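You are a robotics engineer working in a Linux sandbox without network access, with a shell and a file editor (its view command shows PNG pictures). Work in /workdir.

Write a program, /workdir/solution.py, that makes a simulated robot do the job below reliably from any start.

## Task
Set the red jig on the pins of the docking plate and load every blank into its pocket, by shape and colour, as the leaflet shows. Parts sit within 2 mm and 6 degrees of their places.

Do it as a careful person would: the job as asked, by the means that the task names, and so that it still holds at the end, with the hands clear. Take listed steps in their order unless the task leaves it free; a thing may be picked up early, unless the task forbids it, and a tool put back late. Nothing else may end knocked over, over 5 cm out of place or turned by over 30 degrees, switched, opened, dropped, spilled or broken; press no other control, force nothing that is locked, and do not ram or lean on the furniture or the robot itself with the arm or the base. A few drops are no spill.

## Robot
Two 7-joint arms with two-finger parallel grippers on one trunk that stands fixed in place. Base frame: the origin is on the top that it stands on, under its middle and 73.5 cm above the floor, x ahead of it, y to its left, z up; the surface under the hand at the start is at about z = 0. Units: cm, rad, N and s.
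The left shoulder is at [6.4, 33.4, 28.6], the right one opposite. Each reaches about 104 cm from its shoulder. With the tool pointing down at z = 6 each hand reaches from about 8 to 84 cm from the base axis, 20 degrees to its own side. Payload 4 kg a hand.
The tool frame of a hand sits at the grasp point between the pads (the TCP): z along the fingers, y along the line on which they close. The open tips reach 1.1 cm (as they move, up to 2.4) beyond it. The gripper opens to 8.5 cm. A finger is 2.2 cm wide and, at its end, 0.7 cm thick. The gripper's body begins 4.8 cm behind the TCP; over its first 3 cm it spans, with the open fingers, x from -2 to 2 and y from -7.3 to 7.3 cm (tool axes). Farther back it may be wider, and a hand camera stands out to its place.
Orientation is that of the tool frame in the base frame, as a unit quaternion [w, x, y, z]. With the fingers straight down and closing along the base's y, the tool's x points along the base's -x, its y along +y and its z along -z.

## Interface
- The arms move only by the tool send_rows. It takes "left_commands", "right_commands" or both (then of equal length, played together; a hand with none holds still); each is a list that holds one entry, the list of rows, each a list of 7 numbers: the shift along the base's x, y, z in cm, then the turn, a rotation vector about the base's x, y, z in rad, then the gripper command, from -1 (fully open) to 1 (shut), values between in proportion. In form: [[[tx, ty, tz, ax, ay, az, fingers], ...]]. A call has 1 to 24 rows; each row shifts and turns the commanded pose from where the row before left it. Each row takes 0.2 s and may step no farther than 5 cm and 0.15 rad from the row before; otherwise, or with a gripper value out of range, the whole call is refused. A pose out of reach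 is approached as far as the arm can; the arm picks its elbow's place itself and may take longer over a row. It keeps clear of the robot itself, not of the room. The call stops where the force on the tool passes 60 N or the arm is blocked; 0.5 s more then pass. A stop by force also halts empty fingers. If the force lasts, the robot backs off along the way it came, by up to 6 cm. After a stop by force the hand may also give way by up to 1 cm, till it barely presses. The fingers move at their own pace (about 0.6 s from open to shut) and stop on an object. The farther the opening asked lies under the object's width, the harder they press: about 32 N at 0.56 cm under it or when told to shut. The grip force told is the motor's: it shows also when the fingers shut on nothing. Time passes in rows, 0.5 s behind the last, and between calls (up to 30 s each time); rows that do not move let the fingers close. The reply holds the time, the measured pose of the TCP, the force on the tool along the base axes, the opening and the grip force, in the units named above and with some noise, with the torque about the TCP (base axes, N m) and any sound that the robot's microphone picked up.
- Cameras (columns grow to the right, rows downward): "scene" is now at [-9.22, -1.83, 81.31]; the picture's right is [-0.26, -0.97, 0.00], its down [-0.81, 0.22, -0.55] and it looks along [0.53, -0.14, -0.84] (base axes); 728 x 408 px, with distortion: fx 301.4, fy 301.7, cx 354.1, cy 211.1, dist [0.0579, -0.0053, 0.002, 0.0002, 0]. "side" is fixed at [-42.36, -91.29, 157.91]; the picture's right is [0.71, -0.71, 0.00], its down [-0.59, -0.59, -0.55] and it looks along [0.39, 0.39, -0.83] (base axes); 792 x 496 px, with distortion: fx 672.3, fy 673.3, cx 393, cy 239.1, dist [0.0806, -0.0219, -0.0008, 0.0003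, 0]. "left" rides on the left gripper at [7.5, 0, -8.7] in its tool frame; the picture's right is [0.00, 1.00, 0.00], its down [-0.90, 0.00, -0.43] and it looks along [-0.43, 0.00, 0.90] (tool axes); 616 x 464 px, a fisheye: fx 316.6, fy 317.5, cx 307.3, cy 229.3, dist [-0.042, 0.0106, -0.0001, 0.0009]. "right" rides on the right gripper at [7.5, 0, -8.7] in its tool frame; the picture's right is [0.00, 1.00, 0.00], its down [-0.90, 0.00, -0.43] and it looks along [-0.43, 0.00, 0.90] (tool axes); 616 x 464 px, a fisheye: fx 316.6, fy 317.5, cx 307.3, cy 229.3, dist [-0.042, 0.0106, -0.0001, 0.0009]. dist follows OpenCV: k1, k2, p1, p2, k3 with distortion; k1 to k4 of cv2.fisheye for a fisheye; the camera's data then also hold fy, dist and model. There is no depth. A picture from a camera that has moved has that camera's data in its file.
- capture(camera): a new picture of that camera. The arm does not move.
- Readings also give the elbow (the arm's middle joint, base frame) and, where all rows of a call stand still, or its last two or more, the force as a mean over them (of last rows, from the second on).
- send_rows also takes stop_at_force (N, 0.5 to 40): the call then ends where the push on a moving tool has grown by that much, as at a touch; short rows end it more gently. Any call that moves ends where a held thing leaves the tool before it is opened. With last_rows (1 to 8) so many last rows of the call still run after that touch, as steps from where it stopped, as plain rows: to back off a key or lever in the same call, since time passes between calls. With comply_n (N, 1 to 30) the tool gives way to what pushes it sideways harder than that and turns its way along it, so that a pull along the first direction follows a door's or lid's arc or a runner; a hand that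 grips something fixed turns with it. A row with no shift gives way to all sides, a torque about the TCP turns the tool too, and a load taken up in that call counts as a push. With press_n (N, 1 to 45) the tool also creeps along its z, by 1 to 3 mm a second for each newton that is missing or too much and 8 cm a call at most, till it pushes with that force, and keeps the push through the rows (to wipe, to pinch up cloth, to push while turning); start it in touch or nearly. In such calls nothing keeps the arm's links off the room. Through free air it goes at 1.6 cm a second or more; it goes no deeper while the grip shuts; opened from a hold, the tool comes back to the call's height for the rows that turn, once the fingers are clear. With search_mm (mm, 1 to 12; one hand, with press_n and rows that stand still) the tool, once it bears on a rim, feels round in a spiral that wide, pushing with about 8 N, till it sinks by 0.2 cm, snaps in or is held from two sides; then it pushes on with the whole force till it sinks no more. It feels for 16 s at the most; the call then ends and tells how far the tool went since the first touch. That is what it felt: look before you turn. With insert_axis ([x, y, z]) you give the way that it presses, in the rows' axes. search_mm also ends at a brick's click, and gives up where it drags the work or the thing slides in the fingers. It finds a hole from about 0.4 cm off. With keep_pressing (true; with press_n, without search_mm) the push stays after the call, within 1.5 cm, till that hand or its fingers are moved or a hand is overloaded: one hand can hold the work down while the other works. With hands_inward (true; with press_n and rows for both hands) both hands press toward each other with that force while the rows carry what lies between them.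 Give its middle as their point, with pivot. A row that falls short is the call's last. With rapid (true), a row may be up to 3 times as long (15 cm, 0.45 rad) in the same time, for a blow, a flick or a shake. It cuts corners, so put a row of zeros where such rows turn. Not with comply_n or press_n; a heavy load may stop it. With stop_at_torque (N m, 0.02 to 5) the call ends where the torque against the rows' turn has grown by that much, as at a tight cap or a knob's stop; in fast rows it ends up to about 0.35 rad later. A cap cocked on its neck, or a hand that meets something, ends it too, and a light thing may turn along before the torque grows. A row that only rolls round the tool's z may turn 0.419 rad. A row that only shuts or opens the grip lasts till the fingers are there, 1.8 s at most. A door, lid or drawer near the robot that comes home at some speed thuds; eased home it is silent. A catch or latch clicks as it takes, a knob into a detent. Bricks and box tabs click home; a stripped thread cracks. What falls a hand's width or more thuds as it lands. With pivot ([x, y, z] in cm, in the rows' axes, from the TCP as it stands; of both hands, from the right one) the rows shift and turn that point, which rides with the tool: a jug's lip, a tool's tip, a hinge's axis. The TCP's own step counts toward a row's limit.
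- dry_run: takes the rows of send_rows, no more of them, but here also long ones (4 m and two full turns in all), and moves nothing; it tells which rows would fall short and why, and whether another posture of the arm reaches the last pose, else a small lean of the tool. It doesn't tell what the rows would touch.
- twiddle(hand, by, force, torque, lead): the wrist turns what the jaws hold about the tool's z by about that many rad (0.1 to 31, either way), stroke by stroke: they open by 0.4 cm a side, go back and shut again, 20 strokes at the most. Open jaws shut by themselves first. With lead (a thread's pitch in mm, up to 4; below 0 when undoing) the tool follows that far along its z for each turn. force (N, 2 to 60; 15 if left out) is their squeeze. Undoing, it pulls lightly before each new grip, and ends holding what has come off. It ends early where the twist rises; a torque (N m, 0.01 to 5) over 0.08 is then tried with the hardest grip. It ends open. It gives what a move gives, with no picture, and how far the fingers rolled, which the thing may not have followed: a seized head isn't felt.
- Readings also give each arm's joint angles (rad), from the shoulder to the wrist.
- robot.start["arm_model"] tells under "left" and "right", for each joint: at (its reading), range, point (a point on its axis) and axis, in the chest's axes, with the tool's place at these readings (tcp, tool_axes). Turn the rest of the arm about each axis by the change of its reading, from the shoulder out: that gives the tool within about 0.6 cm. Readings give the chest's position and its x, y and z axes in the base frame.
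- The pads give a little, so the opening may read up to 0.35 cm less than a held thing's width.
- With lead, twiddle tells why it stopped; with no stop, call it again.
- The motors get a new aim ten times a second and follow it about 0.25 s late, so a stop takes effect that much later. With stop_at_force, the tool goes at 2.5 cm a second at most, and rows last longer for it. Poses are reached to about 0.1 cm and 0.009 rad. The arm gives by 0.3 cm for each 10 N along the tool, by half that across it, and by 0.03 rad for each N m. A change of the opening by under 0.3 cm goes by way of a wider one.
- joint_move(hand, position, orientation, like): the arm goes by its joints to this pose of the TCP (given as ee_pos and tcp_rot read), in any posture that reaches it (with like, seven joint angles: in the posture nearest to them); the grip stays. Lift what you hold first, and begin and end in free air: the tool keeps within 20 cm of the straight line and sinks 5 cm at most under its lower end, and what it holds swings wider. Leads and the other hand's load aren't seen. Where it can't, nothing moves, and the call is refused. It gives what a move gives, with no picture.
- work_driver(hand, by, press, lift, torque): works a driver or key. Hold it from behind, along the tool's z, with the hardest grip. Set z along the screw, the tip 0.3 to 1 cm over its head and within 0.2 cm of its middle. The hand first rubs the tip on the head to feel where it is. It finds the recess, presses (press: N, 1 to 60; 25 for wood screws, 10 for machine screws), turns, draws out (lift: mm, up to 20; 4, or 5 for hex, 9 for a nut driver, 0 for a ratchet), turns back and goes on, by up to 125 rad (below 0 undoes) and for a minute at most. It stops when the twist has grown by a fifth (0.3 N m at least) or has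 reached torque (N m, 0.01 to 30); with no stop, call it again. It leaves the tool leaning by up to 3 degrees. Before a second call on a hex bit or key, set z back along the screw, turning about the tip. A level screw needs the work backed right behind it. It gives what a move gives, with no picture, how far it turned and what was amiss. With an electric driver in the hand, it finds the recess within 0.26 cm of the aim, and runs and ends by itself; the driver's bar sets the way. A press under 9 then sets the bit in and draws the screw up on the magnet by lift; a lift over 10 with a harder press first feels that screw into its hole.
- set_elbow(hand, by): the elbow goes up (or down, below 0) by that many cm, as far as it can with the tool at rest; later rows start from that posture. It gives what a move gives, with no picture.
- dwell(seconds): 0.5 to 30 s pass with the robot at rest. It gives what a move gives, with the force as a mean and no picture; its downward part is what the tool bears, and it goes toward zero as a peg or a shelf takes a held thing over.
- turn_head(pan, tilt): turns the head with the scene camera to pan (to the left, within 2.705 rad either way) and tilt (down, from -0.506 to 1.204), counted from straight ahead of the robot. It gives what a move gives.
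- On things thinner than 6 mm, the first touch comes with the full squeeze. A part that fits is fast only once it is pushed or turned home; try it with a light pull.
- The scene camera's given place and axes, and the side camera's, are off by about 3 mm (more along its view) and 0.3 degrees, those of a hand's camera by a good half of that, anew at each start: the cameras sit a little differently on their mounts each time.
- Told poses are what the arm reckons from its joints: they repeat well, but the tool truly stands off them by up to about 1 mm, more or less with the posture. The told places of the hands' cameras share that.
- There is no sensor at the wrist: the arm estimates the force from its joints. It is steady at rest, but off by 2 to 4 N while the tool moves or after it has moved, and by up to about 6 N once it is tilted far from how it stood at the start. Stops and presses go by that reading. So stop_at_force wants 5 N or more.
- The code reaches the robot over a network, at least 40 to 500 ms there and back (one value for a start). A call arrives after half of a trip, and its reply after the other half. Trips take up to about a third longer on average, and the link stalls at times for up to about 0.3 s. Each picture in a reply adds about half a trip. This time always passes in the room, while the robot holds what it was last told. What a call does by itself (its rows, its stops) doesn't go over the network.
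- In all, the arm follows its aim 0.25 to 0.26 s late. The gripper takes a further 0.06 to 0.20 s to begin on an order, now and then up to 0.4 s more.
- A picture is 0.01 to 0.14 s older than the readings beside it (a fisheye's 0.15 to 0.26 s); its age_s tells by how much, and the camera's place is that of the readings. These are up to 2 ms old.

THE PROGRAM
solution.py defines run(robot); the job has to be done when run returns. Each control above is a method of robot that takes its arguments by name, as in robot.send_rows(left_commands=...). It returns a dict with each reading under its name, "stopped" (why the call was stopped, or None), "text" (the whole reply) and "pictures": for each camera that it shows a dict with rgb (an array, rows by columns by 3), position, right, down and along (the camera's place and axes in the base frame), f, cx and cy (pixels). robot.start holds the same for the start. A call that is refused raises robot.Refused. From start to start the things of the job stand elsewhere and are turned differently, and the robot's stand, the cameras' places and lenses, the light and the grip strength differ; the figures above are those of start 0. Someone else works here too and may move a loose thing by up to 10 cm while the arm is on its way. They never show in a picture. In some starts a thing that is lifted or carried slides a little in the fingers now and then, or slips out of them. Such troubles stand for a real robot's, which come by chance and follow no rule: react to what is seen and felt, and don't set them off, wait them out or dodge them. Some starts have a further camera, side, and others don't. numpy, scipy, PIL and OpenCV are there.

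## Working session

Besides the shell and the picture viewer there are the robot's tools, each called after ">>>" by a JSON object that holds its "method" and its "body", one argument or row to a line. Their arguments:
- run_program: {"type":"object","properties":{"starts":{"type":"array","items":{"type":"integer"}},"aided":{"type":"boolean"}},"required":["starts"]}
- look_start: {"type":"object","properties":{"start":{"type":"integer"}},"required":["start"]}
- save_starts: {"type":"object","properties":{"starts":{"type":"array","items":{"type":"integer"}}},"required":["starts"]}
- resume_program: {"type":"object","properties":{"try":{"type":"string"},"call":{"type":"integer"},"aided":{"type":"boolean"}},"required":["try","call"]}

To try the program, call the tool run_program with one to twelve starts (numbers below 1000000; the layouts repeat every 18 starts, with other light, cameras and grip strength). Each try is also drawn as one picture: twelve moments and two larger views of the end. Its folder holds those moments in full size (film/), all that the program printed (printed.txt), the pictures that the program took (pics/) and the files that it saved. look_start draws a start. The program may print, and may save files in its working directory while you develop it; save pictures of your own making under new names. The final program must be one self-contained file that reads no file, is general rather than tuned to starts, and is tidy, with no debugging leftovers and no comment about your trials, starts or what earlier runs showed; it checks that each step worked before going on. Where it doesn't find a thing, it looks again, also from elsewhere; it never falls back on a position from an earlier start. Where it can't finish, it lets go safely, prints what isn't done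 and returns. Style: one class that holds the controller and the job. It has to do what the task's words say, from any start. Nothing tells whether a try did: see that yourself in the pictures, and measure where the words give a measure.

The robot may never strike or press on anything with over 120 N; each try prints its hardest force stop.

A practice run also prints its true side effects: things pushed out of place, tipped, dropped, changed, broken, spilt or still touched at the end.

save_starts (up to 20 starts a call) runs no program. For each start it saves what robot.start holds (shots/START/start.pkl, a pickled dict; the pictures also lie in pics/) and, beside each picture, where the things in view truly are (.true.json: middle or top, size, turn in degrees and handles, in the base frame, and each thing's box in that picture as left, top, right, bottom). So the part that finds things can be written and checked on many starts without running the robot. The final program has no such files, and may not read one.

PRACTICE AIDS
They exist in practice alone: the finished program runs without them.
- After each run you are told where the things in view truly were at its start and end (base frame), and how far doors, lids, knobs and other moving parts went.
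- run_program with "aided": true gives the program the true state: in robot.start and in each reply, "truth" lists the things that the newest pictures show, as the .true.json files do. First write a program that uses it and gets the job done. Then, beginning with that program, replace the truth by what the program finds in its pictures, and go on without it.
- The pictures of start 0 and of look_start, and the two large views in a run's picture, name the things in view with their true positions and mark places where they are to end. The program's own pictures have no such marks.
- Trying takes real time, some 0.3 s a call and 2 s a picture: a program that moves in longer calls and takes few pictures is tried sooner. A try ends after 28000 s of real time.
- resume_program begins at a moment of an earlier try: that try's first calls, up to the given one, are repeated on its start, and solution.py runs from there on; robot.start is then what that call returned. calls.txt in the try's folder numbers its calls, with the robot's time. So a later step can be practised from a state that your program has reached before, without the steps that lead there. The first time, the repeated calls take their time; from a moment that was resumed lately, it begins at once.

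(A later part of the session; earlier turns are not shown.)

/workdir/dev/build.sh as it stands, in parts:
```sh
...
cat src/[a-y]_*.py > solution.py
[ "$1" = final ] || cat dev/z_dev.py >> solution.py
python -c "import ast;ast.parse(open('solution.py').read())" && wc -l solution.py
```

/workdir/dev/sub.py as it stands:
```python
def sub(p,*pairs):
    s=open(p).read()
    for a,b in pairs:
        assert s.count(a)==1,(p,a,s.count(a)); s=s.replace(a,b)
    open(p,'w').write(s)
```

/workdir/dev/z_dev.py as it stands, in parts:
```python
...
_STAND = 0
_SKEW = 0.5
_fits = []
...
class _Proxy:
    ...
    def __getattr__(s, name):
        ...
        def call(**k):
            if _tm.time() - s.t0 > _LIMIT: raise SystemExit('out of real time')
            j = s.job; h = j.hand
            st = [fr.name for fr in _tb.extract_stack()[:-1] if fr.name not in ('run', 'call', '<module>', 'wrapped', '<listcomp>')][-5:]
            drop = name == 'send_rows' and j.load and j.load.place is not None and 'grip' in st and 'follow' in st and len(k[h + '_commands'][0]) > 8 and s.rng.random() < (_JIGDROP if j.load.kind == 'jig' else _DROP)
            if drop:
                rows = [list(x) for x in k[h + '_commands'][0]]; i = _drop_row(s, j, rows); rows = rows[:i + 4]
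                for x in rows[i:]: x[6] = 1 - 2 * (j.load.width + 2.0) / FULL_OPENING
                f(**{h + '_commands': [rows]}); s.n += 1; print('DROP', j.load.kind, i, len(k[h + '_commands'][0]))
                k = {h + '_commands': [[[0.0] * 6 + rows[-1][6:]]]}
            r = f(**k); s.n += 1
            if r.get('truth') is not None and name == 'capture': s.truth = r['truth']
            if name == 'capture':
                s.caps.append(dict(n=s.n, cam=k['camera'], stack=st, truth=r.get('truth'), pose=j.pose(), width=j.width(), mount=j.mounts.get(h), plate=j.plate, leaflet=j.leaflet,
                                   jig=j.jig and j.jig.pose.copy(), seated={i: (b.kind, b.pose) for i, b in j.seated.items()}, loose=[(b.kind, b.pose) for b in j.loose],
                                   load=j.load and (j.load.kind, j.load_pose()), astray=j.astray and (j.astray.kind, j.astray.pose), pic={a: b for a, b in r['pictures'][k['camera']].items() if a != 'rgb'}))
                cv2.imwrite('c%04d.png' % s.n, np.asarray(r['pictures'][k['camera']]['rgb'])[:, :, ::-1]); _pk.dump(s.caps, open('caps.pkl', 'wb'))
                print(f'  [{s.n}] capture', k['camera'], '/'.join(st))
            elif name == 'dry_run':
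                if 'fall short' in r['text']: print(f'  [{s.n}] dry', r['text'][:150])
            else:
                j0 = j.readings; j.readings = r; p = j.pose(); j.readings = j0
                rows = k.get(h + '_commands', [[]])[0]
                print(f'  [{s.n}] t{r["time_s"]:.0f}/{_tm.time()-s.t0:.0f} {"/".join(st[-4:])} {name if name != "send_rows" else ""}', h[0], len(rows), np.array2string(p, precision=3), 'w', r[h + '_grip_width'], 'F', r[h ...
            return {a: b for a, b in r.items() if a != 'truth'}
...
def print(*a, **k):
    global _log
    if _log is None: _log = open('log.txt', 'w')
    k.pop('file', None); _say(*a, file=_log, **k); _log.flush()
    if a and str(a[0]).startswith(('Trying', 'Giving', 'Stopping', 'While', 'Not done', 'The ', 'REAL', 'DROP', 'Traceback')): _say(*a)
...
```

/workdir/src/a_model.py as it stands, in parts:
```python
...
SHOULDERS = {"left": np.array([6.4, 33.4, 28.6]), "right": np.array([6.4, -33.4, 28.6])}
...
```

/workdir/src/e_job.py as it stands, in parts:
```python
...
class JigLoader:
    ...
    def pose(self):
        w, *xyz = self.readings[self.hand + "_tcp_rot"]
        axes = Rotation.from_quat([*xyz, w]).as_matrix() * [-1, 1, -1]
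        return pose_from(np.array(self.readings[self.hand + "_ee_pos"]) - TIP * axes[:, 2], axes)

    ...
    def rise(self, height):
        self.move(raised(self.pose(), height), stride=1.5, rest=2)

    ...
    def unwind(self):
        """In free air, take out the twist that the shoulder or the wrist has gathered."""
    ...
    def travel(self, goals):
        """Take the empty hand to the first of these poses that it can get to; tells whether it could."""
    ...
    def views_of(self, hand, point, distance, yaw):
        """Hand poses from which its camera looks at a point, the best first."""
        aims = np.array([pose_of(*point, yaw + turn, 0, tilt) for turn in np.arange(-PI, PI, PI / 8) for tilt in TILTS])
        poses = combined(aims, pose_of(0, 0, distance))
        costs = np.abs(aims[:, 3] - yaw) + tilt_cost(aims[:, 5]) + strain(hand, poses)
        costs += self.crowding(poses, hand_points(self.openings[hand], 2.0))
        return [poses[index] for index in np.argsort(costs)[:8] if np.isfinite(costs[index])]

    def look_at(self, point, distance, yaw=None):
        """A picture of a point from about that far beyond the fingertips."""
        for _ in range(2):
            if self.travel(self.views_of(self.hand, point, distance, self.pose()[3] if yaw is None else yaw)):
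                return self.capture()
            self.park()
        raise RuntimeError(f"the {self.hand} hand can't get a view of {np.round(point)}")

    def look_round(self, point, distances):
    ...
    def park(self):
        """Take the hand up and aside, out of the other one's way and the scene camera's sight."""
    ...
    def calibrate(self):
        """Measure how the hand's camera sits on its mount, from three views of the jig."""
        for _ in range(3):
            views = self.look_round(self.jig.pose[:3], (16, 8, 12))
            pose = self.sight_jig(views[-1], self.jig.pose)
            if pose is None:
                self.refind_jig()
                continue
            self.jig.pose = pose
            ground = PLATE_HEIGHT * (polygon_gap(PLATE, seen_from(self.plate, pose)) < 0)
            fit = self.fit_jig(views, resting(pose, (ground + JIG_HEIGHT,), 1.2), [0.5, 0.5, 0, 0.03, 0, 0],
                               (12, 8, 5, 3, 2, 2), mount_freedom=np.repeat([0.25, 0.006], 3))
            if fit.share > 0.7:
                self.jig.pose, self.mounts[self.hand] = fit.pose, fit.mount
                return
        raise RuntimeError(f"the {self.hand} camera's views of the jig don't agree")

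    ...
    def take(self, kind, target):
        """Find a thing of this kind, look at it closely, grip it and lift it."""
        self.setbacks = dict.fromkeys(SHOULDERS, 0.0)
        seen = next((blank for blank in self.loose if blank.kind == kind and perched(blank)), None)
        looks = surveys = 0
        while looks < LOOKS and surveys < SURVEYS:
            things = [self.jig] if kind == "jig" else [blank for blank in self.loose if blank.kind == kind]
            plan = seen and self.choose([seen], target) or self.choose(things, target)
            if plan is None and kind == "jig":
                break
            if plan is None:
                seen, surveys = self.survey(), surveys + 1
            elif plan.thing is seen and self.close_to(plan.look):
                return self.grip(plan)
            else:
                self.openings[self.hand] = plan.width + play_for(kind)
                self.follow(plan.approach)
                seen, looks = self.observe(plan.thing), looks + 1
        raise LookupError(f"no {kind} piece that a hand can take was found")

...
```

```bash
cd /workdir && n=$(grep -n "can't get a view" runs/017_start16/log.txt | head -1 | cut -d: -f1); sed -n "$((n-85)),$((n-30))p" runs/017_start16/log.txt | grep -v "dry right" | sed -E 's/ F \[[^]]*\]//; s/array//g; s/ +/ /g' | cut -c1-200; grep -n -i "refus" runs/017_start16/calls.txt | head -5 | cut -c1-300; sed -n '174,180p' runs/017_start16/calls.txt | cut -c1-200
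```

```text
 [130] t256/242 bring2/bring/put/send r 2 [44.531 -2.772 2.197 0.017 0.015 -0.354] w 3.8 q [ 0.6 0.7 -0.3 2. -2. -0.5 -1.9] time_s: 255.8
 [131] t258/244 put/release/set_fingers/send r 2 [44.531 -2.752 2.207 0.017 0.015 -0.354] w 4.48 q [ 0.6 0.7 -0.3 2. -2. -0.5 -1.9] 
 [132] t260/246 put/release/move/send r 8 [42.609 -3.749 5.785 0.016 -0.001 -0.339] w 4.48 q [ 0.6 0.6 -0.4 2. -2.1 -0.6 -1.8] 
 [133] capture right _run_code/bring2/bring/check_placed/capture
SEAT 3 white True 0.98 54 [-0.18 -0.01 0. -0. 0. 0. ] TRUE-est [-0.28 -0.14 -0. ] yaw 0.2 tilt 0
PLAN ('blue', 'right', 0.4, 2.8, ([ 62.51, -25.2 , 0.68, -0.61, 0. , 0. ]), ([39.85, 14.86, 1.88, -0.53, 0. , 0. ]), 'TRUE-est [-0.11 -0. 0. ] yaw 1.7 tilt 0')
 [135] t264/250 take/follow/move/send r 14 [ 62.548 -25.207 5.07 -0.605 -0.001 -0.004] w 4.0 q [-0.1 0.9 -0.6 1.3 -2.6 -1. -1.1] 
 [136] capture right bring2/bring/take/observe/capture
MAP blue(62,-25)0.73 black(15,-15)0.71 gold(34,-23)0.79 yellow(30,-30)0.76 beech(44,-23)0.84 yellow(22,-14)0.83 beech(21,-23)0.82 black(45,-19)0.54 beech(35,-10)0.88 gold(29,-14)0.83
 [137] t266/253 bring/take/choose/raise_elbow set_elbow r 0 [ 62.552 -25.189 5.1 -0.605 -0. -0.006] w 4.0 q [-0. 0.9 -0.3 1.3 -2.9 -1. -0.9] 
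PLAN ('blue', 'right', -2.3, 2.8, ([ 62.38, -25.08, 0.68, -0.58, 0. , 0. ]), ([39.85, 14.86, 1.88, -0.53, 0. , 0. ]), 'TRUE-est [ 0.02 -0.12 0. ] yaw 0.4 tilt 0')
 [139] t269/255 take/grip/move/send r 11 [ 62.372 -25.08 0.66 -0.588 -0.003 -0.003] w 4.0 q [-0.1 1. -0.4 1.4 -2.7 -0.9 -1.1] 
 [140] t270/256 take/grip/set_fingers/send r 2 [ 62.362 -25.08 0.65 -0.588 -0.003 -0.003] w 2.8 q [-0.1 1. -0.4 1.4 -2.7 -0.9 -1.1] 
 [141] t275/262 grip/follow/move/send r 23 [39.902 14.799 4.07 -0.528 0.004 0.001] w 2.8 q [ 0.7 0.9 -0.5 1.3 -2.7 -1. -1.8] 
 [142] capture right bring2/bring/put/aim/capture
AIM 4 blue jig [-0.098 -0.141 -0.039 -0.001] 338 0.99 blank [-0.042 0.064 -0.013 -0.002] 69 1.00 TRUE-est [-0.02 -0.09 -0.02] yaw 0.3 tilt 0
 [143] t278/266 put/lower/move/send r 11 [39.72 14.668 2.43 -0.522 -0.003 0.003] w 2.8 q [ 0.7 1. -0.5 1.3 -2.7 -1. -1.8] stopped in row 10 (right hand): the force on the tool changed by as much as wa
LOWER 0.61 [ 0.03 -0.01]
 [144] t281/270 bring2/bring/put/send r 2 [39.634 14.677 1.86 -0.532 -0.002 0.001] w 2.8 q [ 0.7 1. -0.5 1.3 -2.7 -1. -1.8] stopped in row 2 (right hand): it sank and bears again, or is held from two 
 [145] t282/271 put/release/set_fingers/send r 2 [39.634 14.667 1.85 -0.532 -0.002 0.001] w 3.48 q [ 0.7 1. -0.5 1.3 -2.7 -1. -1.8] 
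 [146] t284/272 put/release/move/send r 7 [39.674 14.687 6.26 -0.532 -0.002 0.001] w 3.48 q [ 0.7 0.9 -0.5 1.3 -2.7 -1.1 -1.8] 
 [147] capture right _run_code/bring2/bring/check_placed/capture
SEAT 4 blue True 0.94 45 [ 0. -0.01 0. 0. 0. 0. ] TRUE-est [-0.15 -0.26 -0. ] yaw 0.2 tilt 0
 [148] t287/275 _skew/take/choose/raise_elbow set_elbow r 0 [39.664 14.697 6.26 -0.532 -0.002 0.001] w 3.48 q [ 0.9 0.9 -0.2 1.3 -3. -1. -1.6] 
PLAN ('yellow', 'right', 21.2, 3.2, ([ 22.63, -14.15, 0.85, -0.95, 0. , -0.52]), None, 'TRUE-est [-0.25 -0.18 0. ] yaw 1.2 tilt 0')
 [150] t290/277 take/follow/move/send r 13 [ 21.399 -12.358 4.71 -0.943 0. -0.518] w 4.4 q [ 1.4 0.6 -0. 2.2 -2.6 -0.8 -2.8] 
 [151] capture right bring2/_skew/take/observe/capture
MAP yellow(22,-14)0.85 black(15,-15)0.71 gold(34,-23)0.79 yellow(30,-30)0.76 beech(44,-23)0.84 beech(21,-23)0.82 black(45,-19)0.54 beech(35,-10)0.88 gold(29,-14)0.83
PLAN ('yellow', 'right', 19.8, 3.2, ([ 22.48, -14.04, 0.85, -0.93, 0. , -0.52]), None, 'TRUE-est [-0.1 -0.28 -0. ] yaw 0.5 tilt 0')
 [153] t294/281 take/grip/move/send r 11 [ 22.418 -14.037 0.832 -0.934 -0.001 -0.519] w 4.4 q [ 1.4 0.7 0. 2.3 -2.5 -0.6 -2.9] 
 [154] t295/282 take/grip/set_fingers/send r 2 [ 22.421 -14.048 0.834 -0.934 -0. -0.521] w 3.24 q [ 1.4 0.7 0. 2.3 -2.5 -0.6 -2.9] 
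 [155] t296/283 grip/follow/move/send r 3 [ 22.456 -14.037 3.072 -0.936 -0.001 -0.519] w 3.24 q [ 1.4 0.6 0. 2.3 -2.5 -0.7 -2.8] 
DROP skew yellow 3.2 -0.52 3.2 [-0. -0.62 -0.57 -1.57 0. -0.52]
 [157] t298/285 carry/follow/move/send r 5 [ 24.347 -14.556 2.995 -0.933 0.002 -0.522] w 3.24 q [ 1.3 0.6 0. 2.3 -2.5 -0.7 -2.8] 
 [158] t301/287 set_down/lower/move/send r 12 [ 24.364 -14.515 0.853 -0.933 0.002 -0.52 ] w 3.24 q [ 1.4 0.7 0.1 2.3 -2.5 -0.6 -2.9] stopped in row 11 (right hand): the force on the tool changed by as
LOWER 0.52 [0.01 0.01]
 [159] t302/288 set_down/release/set_fingers/send r 2 [ 24.364 -14.525 0.843 -0.933 0.002 -0.52 ] w 3.88 q [ 1.4 0.7 0.1 2.3 -2.5 -0.6 -2.9] 
 [160] t304/289 set_down/release/move/send r 8 [ 22.984 -12.795 4.623 -0.933 0.002 -0.52 ] w 3.88 q [ 1.4 0.6 -0. 2.2 -2.6 -0.8 -2.8] 
 [161] t306/290 find_astray/rise/move/send r 5 [ 22.964 -12.795 9.033 -0.933 0.002 -0.52 ] w 3.88 q [ 1.3 0.5 -0. 2.2 -2.6 -0.9 -2.7] 
 [162] t307/291 bring/find_astray/set_fingers/send r 2 [ 22.964 -12.785 9.023 -0.933 0.002 -0.52 ] w 8.48 q [ 1.3 0.5 -0. 2.2 -2.6 -0.9 -2.7] 
 [164] t310/292 travel/follow/move/send r 9 [ 23.991 -13.955 11.99 -0.512 -0.005 -0.003] w 8.48 q [ 0.4 0.2 -0.5 2.3 -3. -0.7 -1.5] 
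 [165] capture right bring/find_astray/look_round/look_at/capture
 [173] t314/298 travel/follow/move/send r 15 [ 24.023 -14.004 11.95 -1.913 0.002 -0.001] w 8.48 q [ 0.6 0.2 -0.2 2.3 -3.1 -0.7 -2.8] 
 [174] capture right bring/find_astray/look_round/look_at/capture
174 314.3 s capture
175 314.5 s dry_run
176 314.5 s dry_run
177 314.6 s dry_run
178 314.6 s dry_run
179 314.7 s dry_run
180 314.8 s dry_run
```

```bash
cd /workdir && python - <<'E'
import sys; sys.path.insert(0,'dev')
from sub import sub
sub('src/e_job.py',
("""        for _ in range(2):
            self.unwind()
            in_the_way = side * (spot[1] - self.pose()[1]) > 6 or self.pose()[2] < 20
            if in_the_way and not self.travel(self.views_of(self.hand, spot, 20, self.pose()[3])):
                self.rise(max(22 - self.pose()[2], 0))
""","""        for _ in range(3):
            in_the_way = side * (spot[1] - self.pose()[1]) > 6 or self.pose()[2] < 20
            if in_the_way and not self.travel(self.views_of(self.hand, spot, 20, self.pose()[3])):
                self.rise(max(22 - self.pose()[2], 0))
            self.unwind()
"""),
("""        self.setbacks = dict.fromkeys(SHOULDERS, 0.0)
        seen =""","""        if self.readings[self.hand + "_joint angles"][5] < -0.3:  # the wrist has flipped over
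            self.park()
        self.setbacks = dict.fromkeys(SHOULDERS, 0.0)
        seen ="""))
sub('dev/z_dev.py',("_SKEW = 0.5","_SKEW = 0"),
("""            r = f(**k); s.n += 1
""","""            try: r = f(**k)
            except s.Refused as e: print('   REFUSED', name, str(e)[:300]); raise
            s.n += 1
"""))
E
dev/build.sh; python - <<'E'
import re,glob
import numpy as np
for f in sorted(glob.glob('/workdir/runs/01[5-7]*/log.txt')):
    q=[[float(x) for x in m.split()] for m in re.findall(r" q \[([^\]]*)\]",open(f).read())]
    q=np.array(q); print(f[14:-8],len(q),'flipped',(q[:,5]<-0.3).sum())
E
export OMP_NUM_THREADS=1; python dev/mock.py 0 0 9 16 | cut -c1-100
```

```text
1644 solution.py
015_start2000 153 flipped 0
015_start2001 152 flipped 0
015_start2006 368 flipped 0
015_start2007 170 flipped 0
015_start2008 120 flipped 0
015_start2010 151 flipped 0
016_start2006 301 flipped 18
016_start2008 328 flipped 0
016_start5 282 flipped 1
016_start8 291 flipped 42
017_start11 303 flipped 12
017_start16 247 flipped 29
017_start4 241 flipped 12
The jig is docked and loaded.
== 9 seed 0 seated 15 cpu 31 sim 415 calls 209 caps 64 surveys 1 jigL:/-2 whi:/-2 whi:/-2 whi:/-2 wh
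The jig is docked and loaded.
== 16 seed 0 seated 15 cpu 26 sim 344 calls 178 caps 60 surveys 1 jigL:/-0 whi:/-2 whi:/-2 whi:/-2 w
```

>>> {"method": "run_program", "body": {
  "starts": [3006,3007,3011,3012,3013,3014,3016,3017,3019,3020,3022,3023],
  "aided": false
}}

```text
start 3006: the program ran to its end; ended at 656 s after 318 calls; force stops 0; side effects: none; picture: runs/018_start3006/film.png
truly, at the start (base frame, cm): red jig middle [29.3, 18.4, 1.7], turned -66.0 degrees; white name blank middle [44.4, -64.1, 0.7], turned -76.0 degrees; white name blank middle [15.7, -28.2, 0.7], turned -90.0 degrees; white name blank middle [59.8, -39.4, 0.7], turned 38.0 degrees; white name blank middle [34.5, -52.0, 0.7], turned 137.0 degrees; blue hexagon blank middle [51.3, -40.1, 0.7], turned 26.0 degrees; yellow hexagon blank middle [20.8, -65.5, 0.7], turned 95.0 degrees; yellow hexagon blank middle [18.1, -34.2, 0.7], turned -102.0 degrees; blue hexagon blank middle [44.8, -50.8, 0.7], turned 152.0 degrees; gold round blank middle [31.2, -44.1, 0.7], turned 131.0 degrees; black round blank middle [16.5, -42.4, 0.7], turned 142.0 degrees; gold round blank middle [30.1, -31.8, 0.7], turned -87.0 degrees; black round blank middle [26.9, -54.9, 0.7], turned 77.0 degrees; beech shield blank middle [39.2, -42.2, 0.7], turned -21.0 degrees; beech shield blank middle [11.2, -54.7, 0.7], turned -79.0 degrees; beech shield blank middle [32.3, -36.8, 0.7], turned 81.0 degrees
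truly, at the end (base frame, cm): red jig middle [36.0, -14.0, 2.5], turned -90.0 degrees; white name blank middle [44.2, -11.1, 1.9], turned -90.0 degrees; white name blank middle [44.2, -16.9, 1.9], turned 90.0 degrees; white name blank middle [44.2, -22.8, 1.9], turned 90.0 degrees; white name blank middle [44.2, -5.3, 1.9], turned -90.0 degrees; blue hexagon blank middle [39.6, -22.7, 1.9], turned 30.0 degrees; yellow hexagon blank middle [39.6, -11.2, 1.9], turned 151.0 degrees; yellow hexagon blank middle [39.6, -16.9, 1.9], turned 30.0 degrees; blue hexagon blank middle [39.6, -5.3, 1.9], turned -150.0 degrees; gold round blank middle [32.4, -5.4, 1.9], turned -166.0 degrees; black round blank middle [32.4, -22.7, 1.9], turned -157.0 degrees; gold round blank middle [32.4, -17.0, 1.9], turned -86.0 degrees; black round blank middle [32.4, -11.2, 1.9], turned 165.0 degrees; beech shield blank middle [27.8, -5.3, 1.9], turned 90.0 degrees; beech shield blank middle [27.8, -17.0, 1.9], turned -90.0 degrees; beech shield blank middle [27.7, -11.3, 1.9], turned -90.0 degrees
Trying again: the white piece slipped out of the fingers.
Trying again: the black piece slipped out of the fingers.
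The jig is docked and loaded.
REAL 934 s, calls 318, cpu 93, mem 201 MB

start 3007: the program ran to its end; ended at 427 s after 243 calls; force stops 0; side effects: none; picture: runs/018_start3007/film.png
truly, at the start (base frame, cm): red jig middle [30.9, 37.0, 1.7], turned 41.0 degrees; white name blank middle [53.2, -31.1, 0.7], turned -4.0 degrees; white name blank middle [19.9, 5.4, 0.7], turned -179.0 degrees; white name blank middle [46.5, -18.2, 0.7], turned 37.0 degrees; white name blank middle [40.6, -29.4, 0.7], turned -105.0 degrees; blue hexagon blank middle [44.1, -9.7, 0.7], turned 114.0 degrees; yellow hexagon blank middle [38.9, -36.5, 0.7], turned -48.0 degrees; yellow hexagon blank middle [16.6, -11.6, 0.7], turned 129.0 degrees; blue hexagon blank middle [46.2, -28.5, 0.7], turned -52.0 degrees; gold round blank middle [31.3, -21.8, 0.7], turned -85.0 degrees; black round blank middle [25.2, -20.9, 0.7], turned -128.0 degrees; gold round blank middle [22.2, -11.3, 0.7], turned 77.0 degrees; black round blank middle [33.2, -27.3, 0.7], turned -136.0 degrees; beech shield blank middle [40.7, -21.3, 0.7], turned -74.0 degrees; beech shield blank middle [26.5, -35.3, 0.7], turned -2.0 degrees; beech shield blank middle [30.8, -15.1, 0.7], turned 58.0 degrees
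truly, at the end (base frame, cm): red jig middle [36.0, 6.0, 2.5], turned -90.0 degrees; white name blank middle [44.2, 8.8, 1.9], turned -90.0 degrees; white name blank middle [44.2, 3.1, 1.9], turned 90.0 degrees; white name blank middle [44.3, -2.7, 1.9], turned 90.0 degrees; white name blank middle [44.3, 14.7, 1.9], turned -90.0 degrees; blue hexagon blank middle [39.6, -2.7, 1.9], turned 30.0 degrees; yellow hexagon blank middle [39.7, 8.8, 1.9], turned -30.0 degrees; yellow hexagon blank middle [39.7, 3.1, 1.9], turned -149.0 degrees; blue hexagon blank middle [39.7, 14.7, 1.9], turned 30.0 degrees; gold round blank middle [32.5, 14.7, 1.9], turned -54.0 degrees; black round blank middle [32.5, -2.7, 1.9], turned -158.0 degrees; gold round blank middle [32.4, 3.1, 1.9], turned 77.0 degrees; black round blank middle [32.5, 8.9, 1.9], turned -106.0 degrees; beech shield blank middle [27.8, 8.8, 1.9], turned -90.0 degrees; beech shield blank middle [27.9, 2.9, 1.9], turned -90.0 degrees; beech shield blank middle [27.8, 14.8, 1.9], turned 90.0 degrees
The jig is docked and loaded.
REAL 610 s, calls 243, cpu 45, mem 187 MB

start 3011: the program ran to its end; ended at 556 s after 276 calls; force stops 0; side effects: none; picture: runs/018_start3011/film.png
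truly, at the start (base frame, cm): red jig middle [32.7, 38.6, 1.7], turned 130.0 degrees; white name blank middle [37.4, -37.7, 0.7], turned -11.0 degrees; white name blank middle [35.5, -15.1, 0.7], turned -178.0 degrees; white name blank middle [59.9, -17.9, 0.7], turned -104.0 degrees; white name blank middle [29.5, -17.0, 0.7], turned -99.0 degrees; blue hexagon blank middle [48.6, -19.6, 0.7], turned 116.0 degrees; yellow hexagon blank middle [30.8, -35.7, 0.7], turned -150.0 degrees; yellow hexagon blank middle [15.7, -10.8, 0.7], turned -127.0 degrees; blue hexagon blank middle [42.6, -28.3, 0.7], turned 39.0 degrees; gold round blank middle [21.7, -10.5, 0.7], turned -98.0 degrees; black round blank middle [23.8, -31.9, 0.7], turned 23.0 degrees; gold round blank middle [31.8, -9.8, 0.7], turned -101.0 degrees; black round blank middle [30.3, -24.2, 0.7], turned 139.0 degrees; beech shield blank middle [42.5, -21.9, 0.7], turned -121.0 degrees; beech shield blank middle [16.2, -33.7, 0.7], turned 0.0 degrees; beech shield blank middle [44.9, -13.6, 0.7], turned -75.0 degrees
truly, at the end (base frame, cm): red jig middle [36.0, 6.0, 2.5], turned -90.0 degrees; white name blank middle [44.2, 3.1, 1.9], turned 90.0 degrees; white name blank middle [44.2, 8.9, 1.9], turned -90.0 degrees; white name blank middle [44.2, -2.7, 1.9], turned 90.0 degrees; white name blank middle [44.2, 14.8, 1.9], turned -90.0 degrees; blue hexagon blank middle [39.6, -2.7, 1.9], turned 89.0 degrees; yellow hexagon blank middle [39.6, 8.9, 1.9], turned -150.0 degrees; yellow hexagon blank middle [39.6, 3.1, 1.9], turned -90.0 degrees; blue hexagon blank middle [39.6, 14.7, 1.9], turned 90.0 degrees; gold round blank middle [32.4, 14.7, 1.9], turned -98.0 degrees; black round blank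 middle [32.4, -2.7, 1.9], turned 30.0 degrees; gold round blank middle [32.4, 3.1, 1.9], turned -11.0 degrees; black round blank middle [32.4, 8.9, 1.9], turned 169.0 degrees; beech shield blank middle [27.8, 8.8, 1.9], turned -90.0 degrees; beech shield blank middle [27.9, 3.0, 1.9], turned -90.0 degrees; beech shield blank middle [27.8, 14.8, 1.9], turned 90.0 degrees
Trying again: the black piece slipped out of the fingers.
The jig is docked and loaded.
REAL 764 s, calls 276, cpu 60, mem 209 MB

start 3012: the program ran to its end; ended at 594 s after 285 calls; force stops 0; side effects: none; picture: runs/018_start3012/film.png
truly, at the start (base frame, cm): red jig middle [37.9, 37.3, 1.7], turned 77.0 degrees; white name blank middle [47.4, -38.2, 0.7], turned 46.0 degrees; white name blank middle [20.1, -7.2, 0.7], turned 164.0 degrees; white name blank middle [34.3, -21.9, 0.7], turned 79.0 degrees; white name blank middle [34.7, -28.6, 0.7], turned -87.0 degrees; blue hexagon blank middle [44.3, -10.4, 0.7], turned 35.0 degrees; yellow hexagon blank middle [37.2, -34.2, 0.7], turned 145.0 degrees; yellow hexagon blank middle [32.2, -9.8, 0.7], turned -74.0 degrees; blue hexagon blank middle [45.4, -28.7, 0.7], turned -5.0 degrees; gold round blank middle [27.2, -28.2, 0.7], turned -30.0 degrees; black round blank middle [5.5, -19.3, 0.7], turned -108.0 degrees; gold round blank middle [18.5, 0.1, 0.7], turned -133.0 degrees; black round blank middle [29.1, -33.3, 0.7], turned 9.0 degrees; beech shield blank middle [41.4, -22.7, 0.7], turned -123.0 degrees; beech shield blank middle [23.0, -40.9, 0.7], turned -20.0 degrees; beech shield blank middle [28.8, -18.7, 0.7], turned 132.0 degrees
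truly, at the end (base frame, cm): red jig middle [36.0, 6.0, 2.5], turned -90.0 degrees; white name blank middle [44.2, 8.9, 1.9], turned -90.0 degrees; white name blank middle [44.2, -2.7, 1.9], turned 90.0 degrees; white name blank middle [44.2, 3.1, 1.9], turned 91.0 degrees; white name blank middle [44.2, 14.7, 1.9], turned -90.0 degrees; blue hexagon blank middle [39.6, 14.7, 1.9], turned 91.0 degrees; yellow hexagon blank middle [39.6, 8.8, 1.9], turned -150.0 degrees; yellow hexagon blank middle [39.6, 3.0, 1.9], turned -30.0 degrees; blue hexagon blank middle [39.7, -2.7, 1.9], turned 30.0 degrees; gold round blank middle [32.4, 3.1, 1.9], turned -30.0 degrees; black round blank middle [32.4, -2.7, 1.9], turned 147.0 degrees; gold round blank middle [32.4, 14.6, 1.9], turned -133.0 degrees; black round blank middle [32.4, 8.9, 1.9], turned 119.0 degrees; beech shield blank middle [27.8, 8.7, 1.9], turned -90.0 degrees; beech shield blank middle [27.8, 2.9, 1.9], turned -90.0 degrees; beech shield blank middle [27.7, 14.7, 1.9], turned 90.0 degrees
Trying again: the black piece slipped out of the fingers.
Trying again: the black piece slipped out of the fingers.
The jig is docked and loaded.
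REAL 879 s, calls 285, cpu 66, mem 184 MB

start 3013: the program ran to its end; ended at 513 s after 251 calls; force stops 0; side effects: none; picture: runs/018_start3013/film.png
truly, at the start (base frame, cm): red jig middle [38.6, 50.5, 1.7], turned -127.0 degrees; white name blank middle [50.0, -27.3, 0.7], turned -174.0 degrees; white name blank middle [21.2, -1.9, 0.7], turned -88.0 degrees; white name blank middle [59.3, -16.7, 0.7], turned -1.0 degrees; white name blank middle [46.6, -18.4, 0.7], turned 0.0 degrees; blue hexagon blank middle [51.5, -9.9, 0.7], turned -21.0 degrees; yellow hexagon blank middle [39.0, -40.6, 0.7], turned -91.0 degrees; yellow hexagon blank middle [12.0, -8.2, 0.7], turned 111.0 degrees; blue hexagon blank middle [51.3, -37.3, 0.7], turned 60.0 degrees; gold round blank middle [19.4, -7.7, 0.7], turned -169.0 degrees; black round blank middle [21.2, -29.3, 0.7], turned -167.0 degrees; gold round blank middle [33.3, -9.6, 0.7], turned -44.0 degrees; black round blank middle [32.1, -30.7, 0.7], turned 42.0 degrees; beech shield blank middle [28.1, -25.3, 0.7], turned -85.0 degrees; beech shield blank middle [32.1, -38.1, 0.7], turned -11.0 degrees; beech shield blank middle [35.0, -16.3, 0.7], turned 90.0 degrees
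truly, at the end (base frame, cm): red jig middle [36.0, 6.0, 2.5], turned -90.0 degrees; white name blank middle [44.2, 14.6, 1.9], turned -90.0 degrees; white name blank middle [44.2, 3.1, 1.9], turned 90.0 degrees; white name blank middle [44.2, -2.8, 1.9], turned 90.0 degrees; white name blank middle [44.2, 8.8, 1.9], turned -90.0 degrees; blue hexagon blank middle [39.6, -2.7, 1.9], turned 90.0 degrees; yellow hexagon blank middle [39.6, 8.9, 1.9], turned 30.0 degrees; yellow hexagon blank middle [39.6, 3.1, 1.9], turned 90.0 degrees; blue hexagon blank middle [39.6, 14.7, 1.9], turned 90.0 degrees; gold round blank middle [32.4, 14.7, 1.9], turned -169.0 degrees; black round blank middle [32.4, -2.8, 1.9], turned -167.0 degrees; gold round blank middle [32.4, 3.1, 1.9], turned 46.0 degrees; black round blank middle [32.4, 8.8, 1.9], turned 73.0 degrees; beech shield blank middle [27.8, 8.8, 1.9], turned -90.0 degrees; beech shield blank middle [27.8, 2.9, 1.9], turned -89.0 degrees; beech shield blank middle [27.8, 14.7, 1.9], turned 91.0 degrees
The jig is docked and loaded.
REAL 772 s, calls 251, cpu 48, mem 185 MB

start 3014: the program ran to its end; ended at 572 s after 291 calls; force stops 0; side effects: none; picture: runs/018_start3014/film.png
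truly, at the start (base frame, cm): red jig middle [40.1, 47.0, 1.7], turned -88.0 degrees; white name blank middle [34.5, -25.1, 0.7], turned -45.0 degrees; white name blank middle [28.2, -13.8, 0.7], turned 42.0 degrees; white name blank middle [50.7, -16.5, 0.7], turned 120.0 degrees; white name blank middle [45.5, -26.7, 0.7], turned -8.0 degrees; blue hexagon blank middle [51.1, 3.4, 0.7], turned 23.0 degrees; yellow hexagon blank middle [37.4, -33.9, 0.7], turned -135.0 degrees; yellow hexagon blank middle [21.5, -20.9, 0.7], turned 36.0 degrees; blue hexagon blank middle [44.4, -20.6, 0.7], turned -112.0 degrees; gold round blank middle [28.7, -20.4, 0.7], turned -71.0 degrees; black round blank middle [14.9, -14.0, 0.7], turned 88.0 degrees; gold round blank middle [27.3, -8.0, 0.7], turned -87.0 degrees; black round blank middle [34.5, -17.2, 0.7], turned 168.0 degrees; beech shield blank middle [34.0, -7.8, 0.7], turned 20.0 degrees; beech shield blank middle [14.7, -37.4, 0.7], turned -92.0 degrees; beech shield blank middle [40.8, -9.4, 0.7], turned -67.0 degrees
truly, at the end (base frame, cm): red jig middle [36.0, 11.0, 2.5], turned -90.0 degrees; white name blank middle [44.2, 13.9, 1.9], turned -90.0 degrees; white name blank middle [44.3, 19.7, 1.9], turned -90.0 degrees; white name blank middle [44.2, 2.3, 1.9], turned 90.0 degrees; white name blank middle [44.2, 8.1, 1.9], turned 90.0 degrees; blue hexagon blank middle [39.7, 2.3, 1.9], turned 30.0 degrees; yellow hexagon blank middle [39.7, 13.9, 1.9], turned -30.0 degrees; yellow hexagon blank middle [39.6, 8.1, 1.9], turned 150.0 degrees; blue hexagon blank middle [39.7, 19.7, 1.9], turned -30.0 degrees; gold round blank middle [32.4, 8.1, 1.9], turned -43.0 degrees; black round blank middle [32.4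, 2.3, 1.9], turned 28.0 degrees; gold round blank middle [32.4, 19.7, 1.9], turned -87.0 degrees; black round blank middle [32.4, 13.9, 1.9], turned -163.0 degrees; beech shield blank middle [27.9, 19.8, 1.9], turned 90.0 degrees; beech shield blank middle [27.8, 8.0, 1.9], turned -90.0 degrees; beech shield blank middle [27.9, 13.8, 1.9], turned -90.0 degrees
Trying again: the grip on the white piece missed.
The jig is docked and loaded.
REAL 842 s, calls 291, cpu 75, mem 209 MB

start 3016: the program ran to its end; ended at 570 s after 252 calls; force stops 0; side effects: none; picture: runs/018_start3016/film.png
truly, at the start (base frame, cm): red jig middle [36.8, 45.4, 1.7], turned -55.0 degrees; white name blank middle [52.0, -30.0, 0.7], turned -176.0 degrees; white name blank middle [25.6, -15.4, 0.7], turned 153.0 degrees; white name blank middle [48.3, -19.9, 0.7], turned -35.0 degrees; white name blank middle [38.9, -33.1, 0.7], turned -89.0 degrees; blue hexagon blank middle [48.2, -11.7, 0.7], turned 68.0 degrees; yellow hexagon blank middle [31.7, -40.2, 0.7], turned -1.0 degrees; yellow hexagon blank middle [14.1, -17.3, 0.7], turned 141.0 degrees; blue hexagon blank middle [44.7, -31.2, 0.7], turned 164.0 degrees; gold round blank middle [26.7, -21.1, 0.7], turned -178.0 degrees; black round blank middle [21.6, -31.4, 0.7], turned -106.0 degrees; gold round blank middle [33.8, -10.4, 0.7], turned 72.0 degrees; black round blank middle [31.5, -30.8, 0.7], turned -60.0 degrees; beech shield blank middle [37.6, -18.8, 0.7], turned -140.0 degrees; beech shield blank middle [16.0, -36.4, 0.7], turned -135.0 degrees; beech shield blank middle [42.9, -9.9, 0.7], turned -9.0 degrees
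truly, at the end (base frame, cm): red jig middle [36.0, 6.0, 2.5], turned -90.0 degrees; white name blank middle [44.3, 14.8, 1.9], turned -90.0 degrees; white name blank middle [44.2, -2.7, 1.9], turned 90.0 degrees; white name blank middle [44.2, 3.1, 1.9], turned 90.0 degrees; white name blank middle [44.2, 8.9, 1.9], turned -91.0 degrees; blue hexagon blank middle [39.6, -2.7, 1.9], turned 30.0 degrees; yellow hexagon blank middle [39.6, 8.9, 1.9], turned 31.0 degrees; yellow hexagon blank middle [39.6, 3.1, 1.9], turned -151.0 degrees; blue hexagon blank middle [39.6, 14.7, 1.9], turned -150.0 degrees; gold round blank middle [32.4, 3.1, 1.9], turned -178.0 degrees; black round blank middle [32.4, -2.6, 1.9], turned -105.0 degrees; gold round blank middle [32.4, 14.7, 1.9], turned 41.0 degrees; black round blank middle [32.4, 8.9, 1.9], turned -61.0 degrees; beech shield blank middle [27.9, 14.8, 1.9], turned 90.0 degrees; beech shield blank middle [27.8, 3.1, 1.9], turned -90.0 degrees; beech shield blank middle [27.8, 8.8, 1.9], turned -90.0 degrees
The jig is docked and loaded.
REAL 786 s, calls 252, cpu 50, mem 186 MB

start 3017: the program ran to its end; ended at 507 s after 265 calls; force stops 0; side effects: none; picture: runs/018_start3017/film.png
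truly, at the start (base frame, cm): red jig middle [32.1, 46.6, 1.7], turned 94.0 degrees; white name blank middle [26.1, -27.9, 0.7], turned 46.0 degrees; white name blank middle [29.3, -8.3, 0.7], turned -145.0 degrees; white name blank middle [53.0, -15.7, 0.7], turned 157.0 degrees; white name blank middle [42.5, -20.5, 0.7], turned -107.0 degrees; blue hexagon blank middle [41.3, -6.6, 0.7], turned -93.0 degrees; yellow hexagon blank middle [27.5, -38.6, 0.7], turned 116.0 degrees; yellow hexagon blank middle [23.7, -13.8, 0.7], turned -98.0 degrees; blue hexagon blank middle [34.7, -28.1, 0.7], turned -19.0 degrees; gold round blank middle [29.7, -17.5, 0.7], turned 159.0 degrees; black round blank middle [6.3, -16.8, 0.7], turned 84.0 degrees; gold round blank middle [14.6, 3.6, 0.7], turned 118.0 degrees; black round blank middle [15.4, -23.2, 0.7], turned 97.0 degrees; beech shield blank middle [43.2, -14.7, 0.7], turned -78.0 degrees; beech shield blank middle [19.3, -40.3, 0.7], turned -147.0 degrees; beech shield blank middle [35.4, -9.0, 0.7], turned -24.0 degrees
truly, at the end (base frame, cm): red jig middle [31.0, 11.0, 2.5], turned -90.0 degrees; white name blank middle [39.3, 8.1, 1.9], turned 90.0 degrees; white name blank middle [39.3, 19.7, 1.9], turned -90.0 degrees; white name blank middle [39.2, 2.2, 1.9], turned 90.0 degrees; white name blank middle [39.3, 13.9, 1.9], turned -90.0 degrees; blue hexagon blank middle [34.6, 2.3, 1.9], turned -150.0 degrees; yellow hexagon blank middle [34.7, 8.1, 1.9], turned -90.0 degrees; yellow hexagon blank middle [34.6, 13.9, 1.9], turned -150.0 degrees; blue hexagon blank middle [34.7, 19.7, 1.9], turned 30.0 degrees; gold round blank middle [27.5, 8.1, 1.9], turned -171.0 degrees; black round blank middle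 [27.4, 13.9, 1.9], turned 24.0 degrees; gold round blank middle [27.4, 19.7, 1.9], turned 164.0 degrees; black round blank middle [27.5, 2.3, 1.9], turned 158.0 degrees; beech shield blank middle [22.9, 13.8, 1.9], turned -90.0 degrees; beech shield blank middle [22.9, 8.0, 1.9], turned -90.0 degrees; beech shield blank middle [22.8, 19.8, 1.9], turned 90.0 degrees
Trying again: the gold piece slipped out of the fingers.
The jig is docked and loaded.
REAL 762 s, calls 265, cpu 57, mem 185 MB

start 3019: the program ran to its end; ended at 519 s after 251 calls; force stops 0; side effects: none; picture: runs/018_start3019/film.png
truly, at the start (base frame, cm): red jig middle [28.9, 37.8, 1.7], turned 13.0 degrees; white name blank middle [39.3, -41.7, 0.7], turned 99.0 degrees; white name blank middle [21.3, -11.9, 0.7], turned -16.0 degrees; white name blank middle [51.9, -21.8, 0.7], turned -80.0 degrees; white name blank middle [45.7, -21.3, 0.7], turned -87.0 degrees; blue hexagon blank middle [48.3, -9.5, 0.7], turned 39.0 degrees; yellow hexagon blank middle [41.1, -33.6, 0.7], turned 120.0 degrees; yellow hexagon blank middle [31.4, -22.4, 0.7], turned 2.0 degrees; blue hexagon blank middle [49.9, -30.2, 0.7], turned -81.0 degrees; gold round blank middle [25.6, -24.4, 0.7], turned -70.0 degrees; black round blank middle [6.1, -19.4, 0.7], turned -64.0 degrees; gold round blank middle [31.1, -13.3, 0.7], turned -86.0 degrees; black round blank middle [31.0, -31.6, 0.7], turned -113.0 degrees; beech shield blank middle [36.2, -12.1, 0.7], turned -70.0 degrees; beech shield blank middle [22.5, -40.3, 0.7], turned 39.0 degrees; beech shield blank middle [41.8, -14.5, 0.7], turned 45.0 degrees
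truly, at the end (base frame, cm): red jig middle [36.0, 6.0, 2.5], turned -90.0 degrees; white name blank middle [44.2, 3.1, 1.9], turned 90.0 degrees; white name blank middle [44.2, -2.6, 1.9], turned 90.0 degrees; white name blank middle [44.2, 9.0, 1.9], turned -90.0 degrees; white name blank middle [44.2, 14.8, 1.9], turned -90.0 degrees; blue hexagon blank middle [39.6, 14.7, 1.9], turned 90.0 degrees; yellow hexagon blank middle [39.6, 8.9, 1.9], turned 150.0 degrees; yellow hexagon blank middle [39.6, 3.1, 1.9], turned -30.0 degrees; blue hexagon blank middle [39.6, -2.7, 1.9], turned -29.0 degrees; gold round blank middle [32.4, 3.2, 1.9], turned -100.0 degrees; black round blank middle [32.3, -2.7, 1.9], turned -153.0 degrees; gold round blank middle [32.4, 14.8, 1.9], turned -57.0 degrees; black round blank middle [32.4, 8.9, 1.9], turned -113.0 degrees; beech shield blank middle [27.7, 8.9, 1.9], turned -90.0 degrees; beech shield blank middle [27.8, 3.0, 1.9], turned -90.0 degrees; beech shield blank middle [27.8, 14.8, 1.9], turned 90.0 degrees
The jig is docked and loaded.
REAL 770 s, calls 251, cpu 51, mem 185 MB

start 3020: the program ran to its end; ended at 579 s after 257 calls; force stops 0; side effects: none; picture: runs/018_start3020/film.png
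truly, at the start (base frame, cm): red jig middle [37.7, 48.6, 1.7], turned 150.0 degrees; white name blank middle [46.4, -28.9, 0.7], turned 154.0 degrees; white name blank middle [16.2, -16.2, 0.7], turned -134.0 degrees; white name blank middle [57.2, -22.0, 0.7], turned 37.0 degrees; white name blank middle [31.6, -17.3, 0.7], turned -58.0 degrees; blue hexagon blank middle [45.1, -10.0, 0.7], turned 12.0 degrees; yellow hexagon blank middle [35.1, -40.4, 0.7], turned -68.0 degrees; yellow hexagon blank middle [32.3, -10.9, 0.7], turned 111.0 degrees; blue hexagon blank middle [44.4, -34.6, 0.7], turned 155.0 degrees; gold round blank middle [30.1, -23.3, 0.7], turned -102.0 degrees; black round blank middle [16.5, -33.3, 0.7], turned 47.0 degrees; gold round blank middle [23.7, -11.0, 0.7], turned -154.0 degrees; black round blank middle [22.8, -27.8, 0.7], turned -148.0 degrees; beech shield blank middle [50.1, -20.8, 0.7], turned 137.0 degrees; beech shield blank middle [25.3, -35.4, 0.7], turned 137.0 degrees; beech shield blank middle [38.1, -10.3, 0.7], turned -174.0 degrees
truly, at the end (base frame, cm): red jig middle [36.0, 6.0, 2.5], turned -90.0 degrees; white name blank middle [44.3, 14.8, 1.9], turned -90.0 degrees; white name blank middle [44.2, -2.7, 1.9], turned 90.0 degrees; white name blank middle [44.2, 3.1, 1.9], turned 90.0 degrees; white name blank middle [44.2, 8.9, 1.9], turned -90.0 degrees; blue hexagon blank middle [39.6, -2.6, 1.9], turned 90.0 degrees; yellow hexagon blank middle [39.6, 9.0, 1.9], turned 29.0 degrees; yellow hexagon blank middle [39.6, 3.2, 1.9], turned 150.0 degrees; blue hexagon blank middle [39.6, 14.8, 1.9], turned -150.0 degrees; gold round blank middle [32.4, 3.2, 1.9], turned -71.0 degrees; black round blank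 middle [32.4, -2.6, 1.9], turned 46.0 degrees; gold round blank middle [32.4, 14.7, 1.9], turned -154.0 degrees; black round blank middle [32.4, 9.0, 1.9], turned -177.0 degrees; beech shield blank middle [27.8, 14.9, 1.9], turned 90.0 degrees; beech shield blank middle [27.8, 3.1, 1.9], turned -90.0 degrees; beech shield blank middle [27.8, 8.9, 1.9], turned -90.0 degrees
Trying again: the grip on the white piece missed.
The jig is docked and loaded.
REAL 827 s, calls 257, cpu 51, mem 185 MB

start 3022: the program ran to its end; ended at 498 s after 265 calls; force stops 0; side effects: none; picture: runs/018_start3022/film.png
truly, at the start (base frame, cm): red jig middle [30.0, 47.7, 1.7], turned 177.0 degrees; white name blank middle [42.6, -38.8, 0.7], turned 6.0 degrees; white name blank middle [7.5, -3.2, 0.7], turned -97.0 degrees; white name blank middle [52.3, -23.1, 0.7], turned -58.0 degrees; white name blank middle [41.1, -28.8, 0.7], turned -137.0 degrees; blue hexagon blank middle [50.5, -2.9, 0.7], turned 50.0 degrees; yellow hexagon blank middle [29.5, -30.1, 0.7], turned 83.0 degrees; yellow hexagon blank middle [22.0, -13.8, 0.7], turned -143.0 degrees; blue hexagon blank middle [62.4, -25.2, 0.7], turned -93.0 degrees; gold round blank middle [33.6, -22.9, 0.7], turned -156.0 degrees; black round blank middle [15.2, -15.6, 0.7], turned -87.0 degrees; gold round blank middle [29.1, -13.8, 0.7], turned -83.0 degrees; black round blank middle [44.8, -17.8, 0.7], turned -101.0 degrees; beech shield blank middle [43.7, -22.9, 0.7], turned 22.0 degrees; beech shield blank middle [20.8, -23.2, 0.7], turned -177.0 degrees; beech shield blank middle [34.7, -9.9, 0.7], turned 45.0 degrees
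truly, at the end (base frame, cm): red jig middle [36.0, 6.0, 2.5], turned -90.0 degrees; white name blank middle [44.2, 3.1, 1.9], turned 90.0 degrees; white name blank middle [44.2, -2.7, 1.9], turned 90.0 degrees; white name blank middle [44.3, 8.9, 1.9], turned -90.0 degrees; white name blank middle [44.2, 14.7, 1.9], turned -90.0 degrees; blue hexagon blank middle [39.6, -2.7, 1.9], turned 89.0 degrees; yellow hexagon blank middle [39.7, 3.1, 1.9], turned -150.0 degrees; yellow hexagon blank middle [39.6, 8.9, 1.9], turned -90.0 degrees; blue hexagon blank middle [39.6, 14.7, 1.9], turned -90.0 degrees; gold round blank middle [32.4, 3.1, 1.9], turned -126.0 degrees; black round blank middle [32.4, -2.7, 1.9], turned -117.0 degrees; gold round blank middle [32.4, 14.7, 1.9], turned -53.0 degrees; black round blank middle [32.4, 8.9, 1.9], turned -131.0 degrees; beech shield blank middle [27.8, 14.9, 1.9], turned 90.0 degrees; beech shield blank middle [27.9, 8.9, 1.9], turned -89.0 degrees; beech shield blank middle [27.8, 3.1, 1.9], turned -90.0 degrees
The jig is docked and loaded.
REAL 733 s, calls 265, cpu 50, mem 208 MB

start 3023: the program ran to its end; ended at 496 s after 269 calls; force stops 0; side effects: none; picture: runs/018_start3023/film.png
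truly, at the start (base frame, cm): red jig middle [29.6, 35.3, 1.7], turned 171.0 degrees; white name blank middle [42.0, -39.3, 0.7], turned 176.0 degrees; white name blank middle [13.4, -8.9, 0.7], turned 77.0 degrees; white name blank middle [60.0, -21.9, 0.7], turned -15.0 degrees; white name blank middle [48.2, -23.0, 0.7], turned -175.0 degrees; blue hexagon blank middle [48.5, -17.1, 0.7], turned -78.0 degrees; yellow hexagon blank middle [37.9, -27.6, 0.7], turned -51.0 degrees; yellow hexagon blank middle [15.1, -15.7, 0.7], turned -38.0 degrees; blue hexagon blank middle [53.9, -16.6, 0.7], turned 30.0 degrees; gold round blank middle [31.1, -22.6, 0.7], turned -64.0 degrees; black round blank middle [9.7, -25.2, 0.7], turned 52.0 degrees; gold round blank middle [31.9, -16.6, 0.7], turned 88.0 degrees; black round blank middle [22.6, -32.9, 0.7], turned 101.0 degrees; beech shield blank middle [42.0, -19.2, 0.7], turned -130.0 degrees; beech shield blank middle [26.9, -43.8, 0.7], turned 166.0 degrees; beech shield blank middle [35.9, -11.1, 0.7], turned -112.0 degrees
truly, at the end (base frame, cm): red jig middle [36.0, 6.0, 2.5], turned -90.0 degrees; white name blank middle [44.2, 14.7, 1.9], turned -90.0 degrees; white name blank middle [44.2, -2.7, 1.9], turned 90.0 degrees; white name blank middle [44.2, 3.1, 1.9], turned 91.0 degrees; white name blank middle [44.2, 8.9, 1.9], turned -90.0 degrees; blue hexagon blank middle [39.6, 14.7, 1.9], turned -30.0 degrees; yellow hexagon blank middle [39.6, 8.9, 1.9], turned 30.0 degrees; yellow hexagon blank middle [39.6, 3.1, 1.9], turned 90.0 degrees; blue hexagon blank middle [39.7, -2.7, 1.9], turned 30.0 degrees; gold round blank middle [32.4, 3.1, 1.9], turned -34.0 degrees; black round blank middle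 [32.4, -2.7, 1.9], turned -98.0 degrees; gold round blank middle [32.4, 14.7, 1.9], turned 119.0 degrees; black round blank middle [32.4, 8.8, 1.9], turned 101.0 degrees; beech shield blank middle [27.8, 8.8, 1.9], turned -89.0 degrees; beech shield blank middle [27.8, 14.7, 1.9], turned 90.0 degrees; beech shield blank middle [27.8, 2.9, 1.9], turned -89.0 degrees
Trying again: the blue piece slipped out of the fingers.
The jig is docked and loaded.
REAL 766 s, calls 269, cpu 57, mem 185 MB
```

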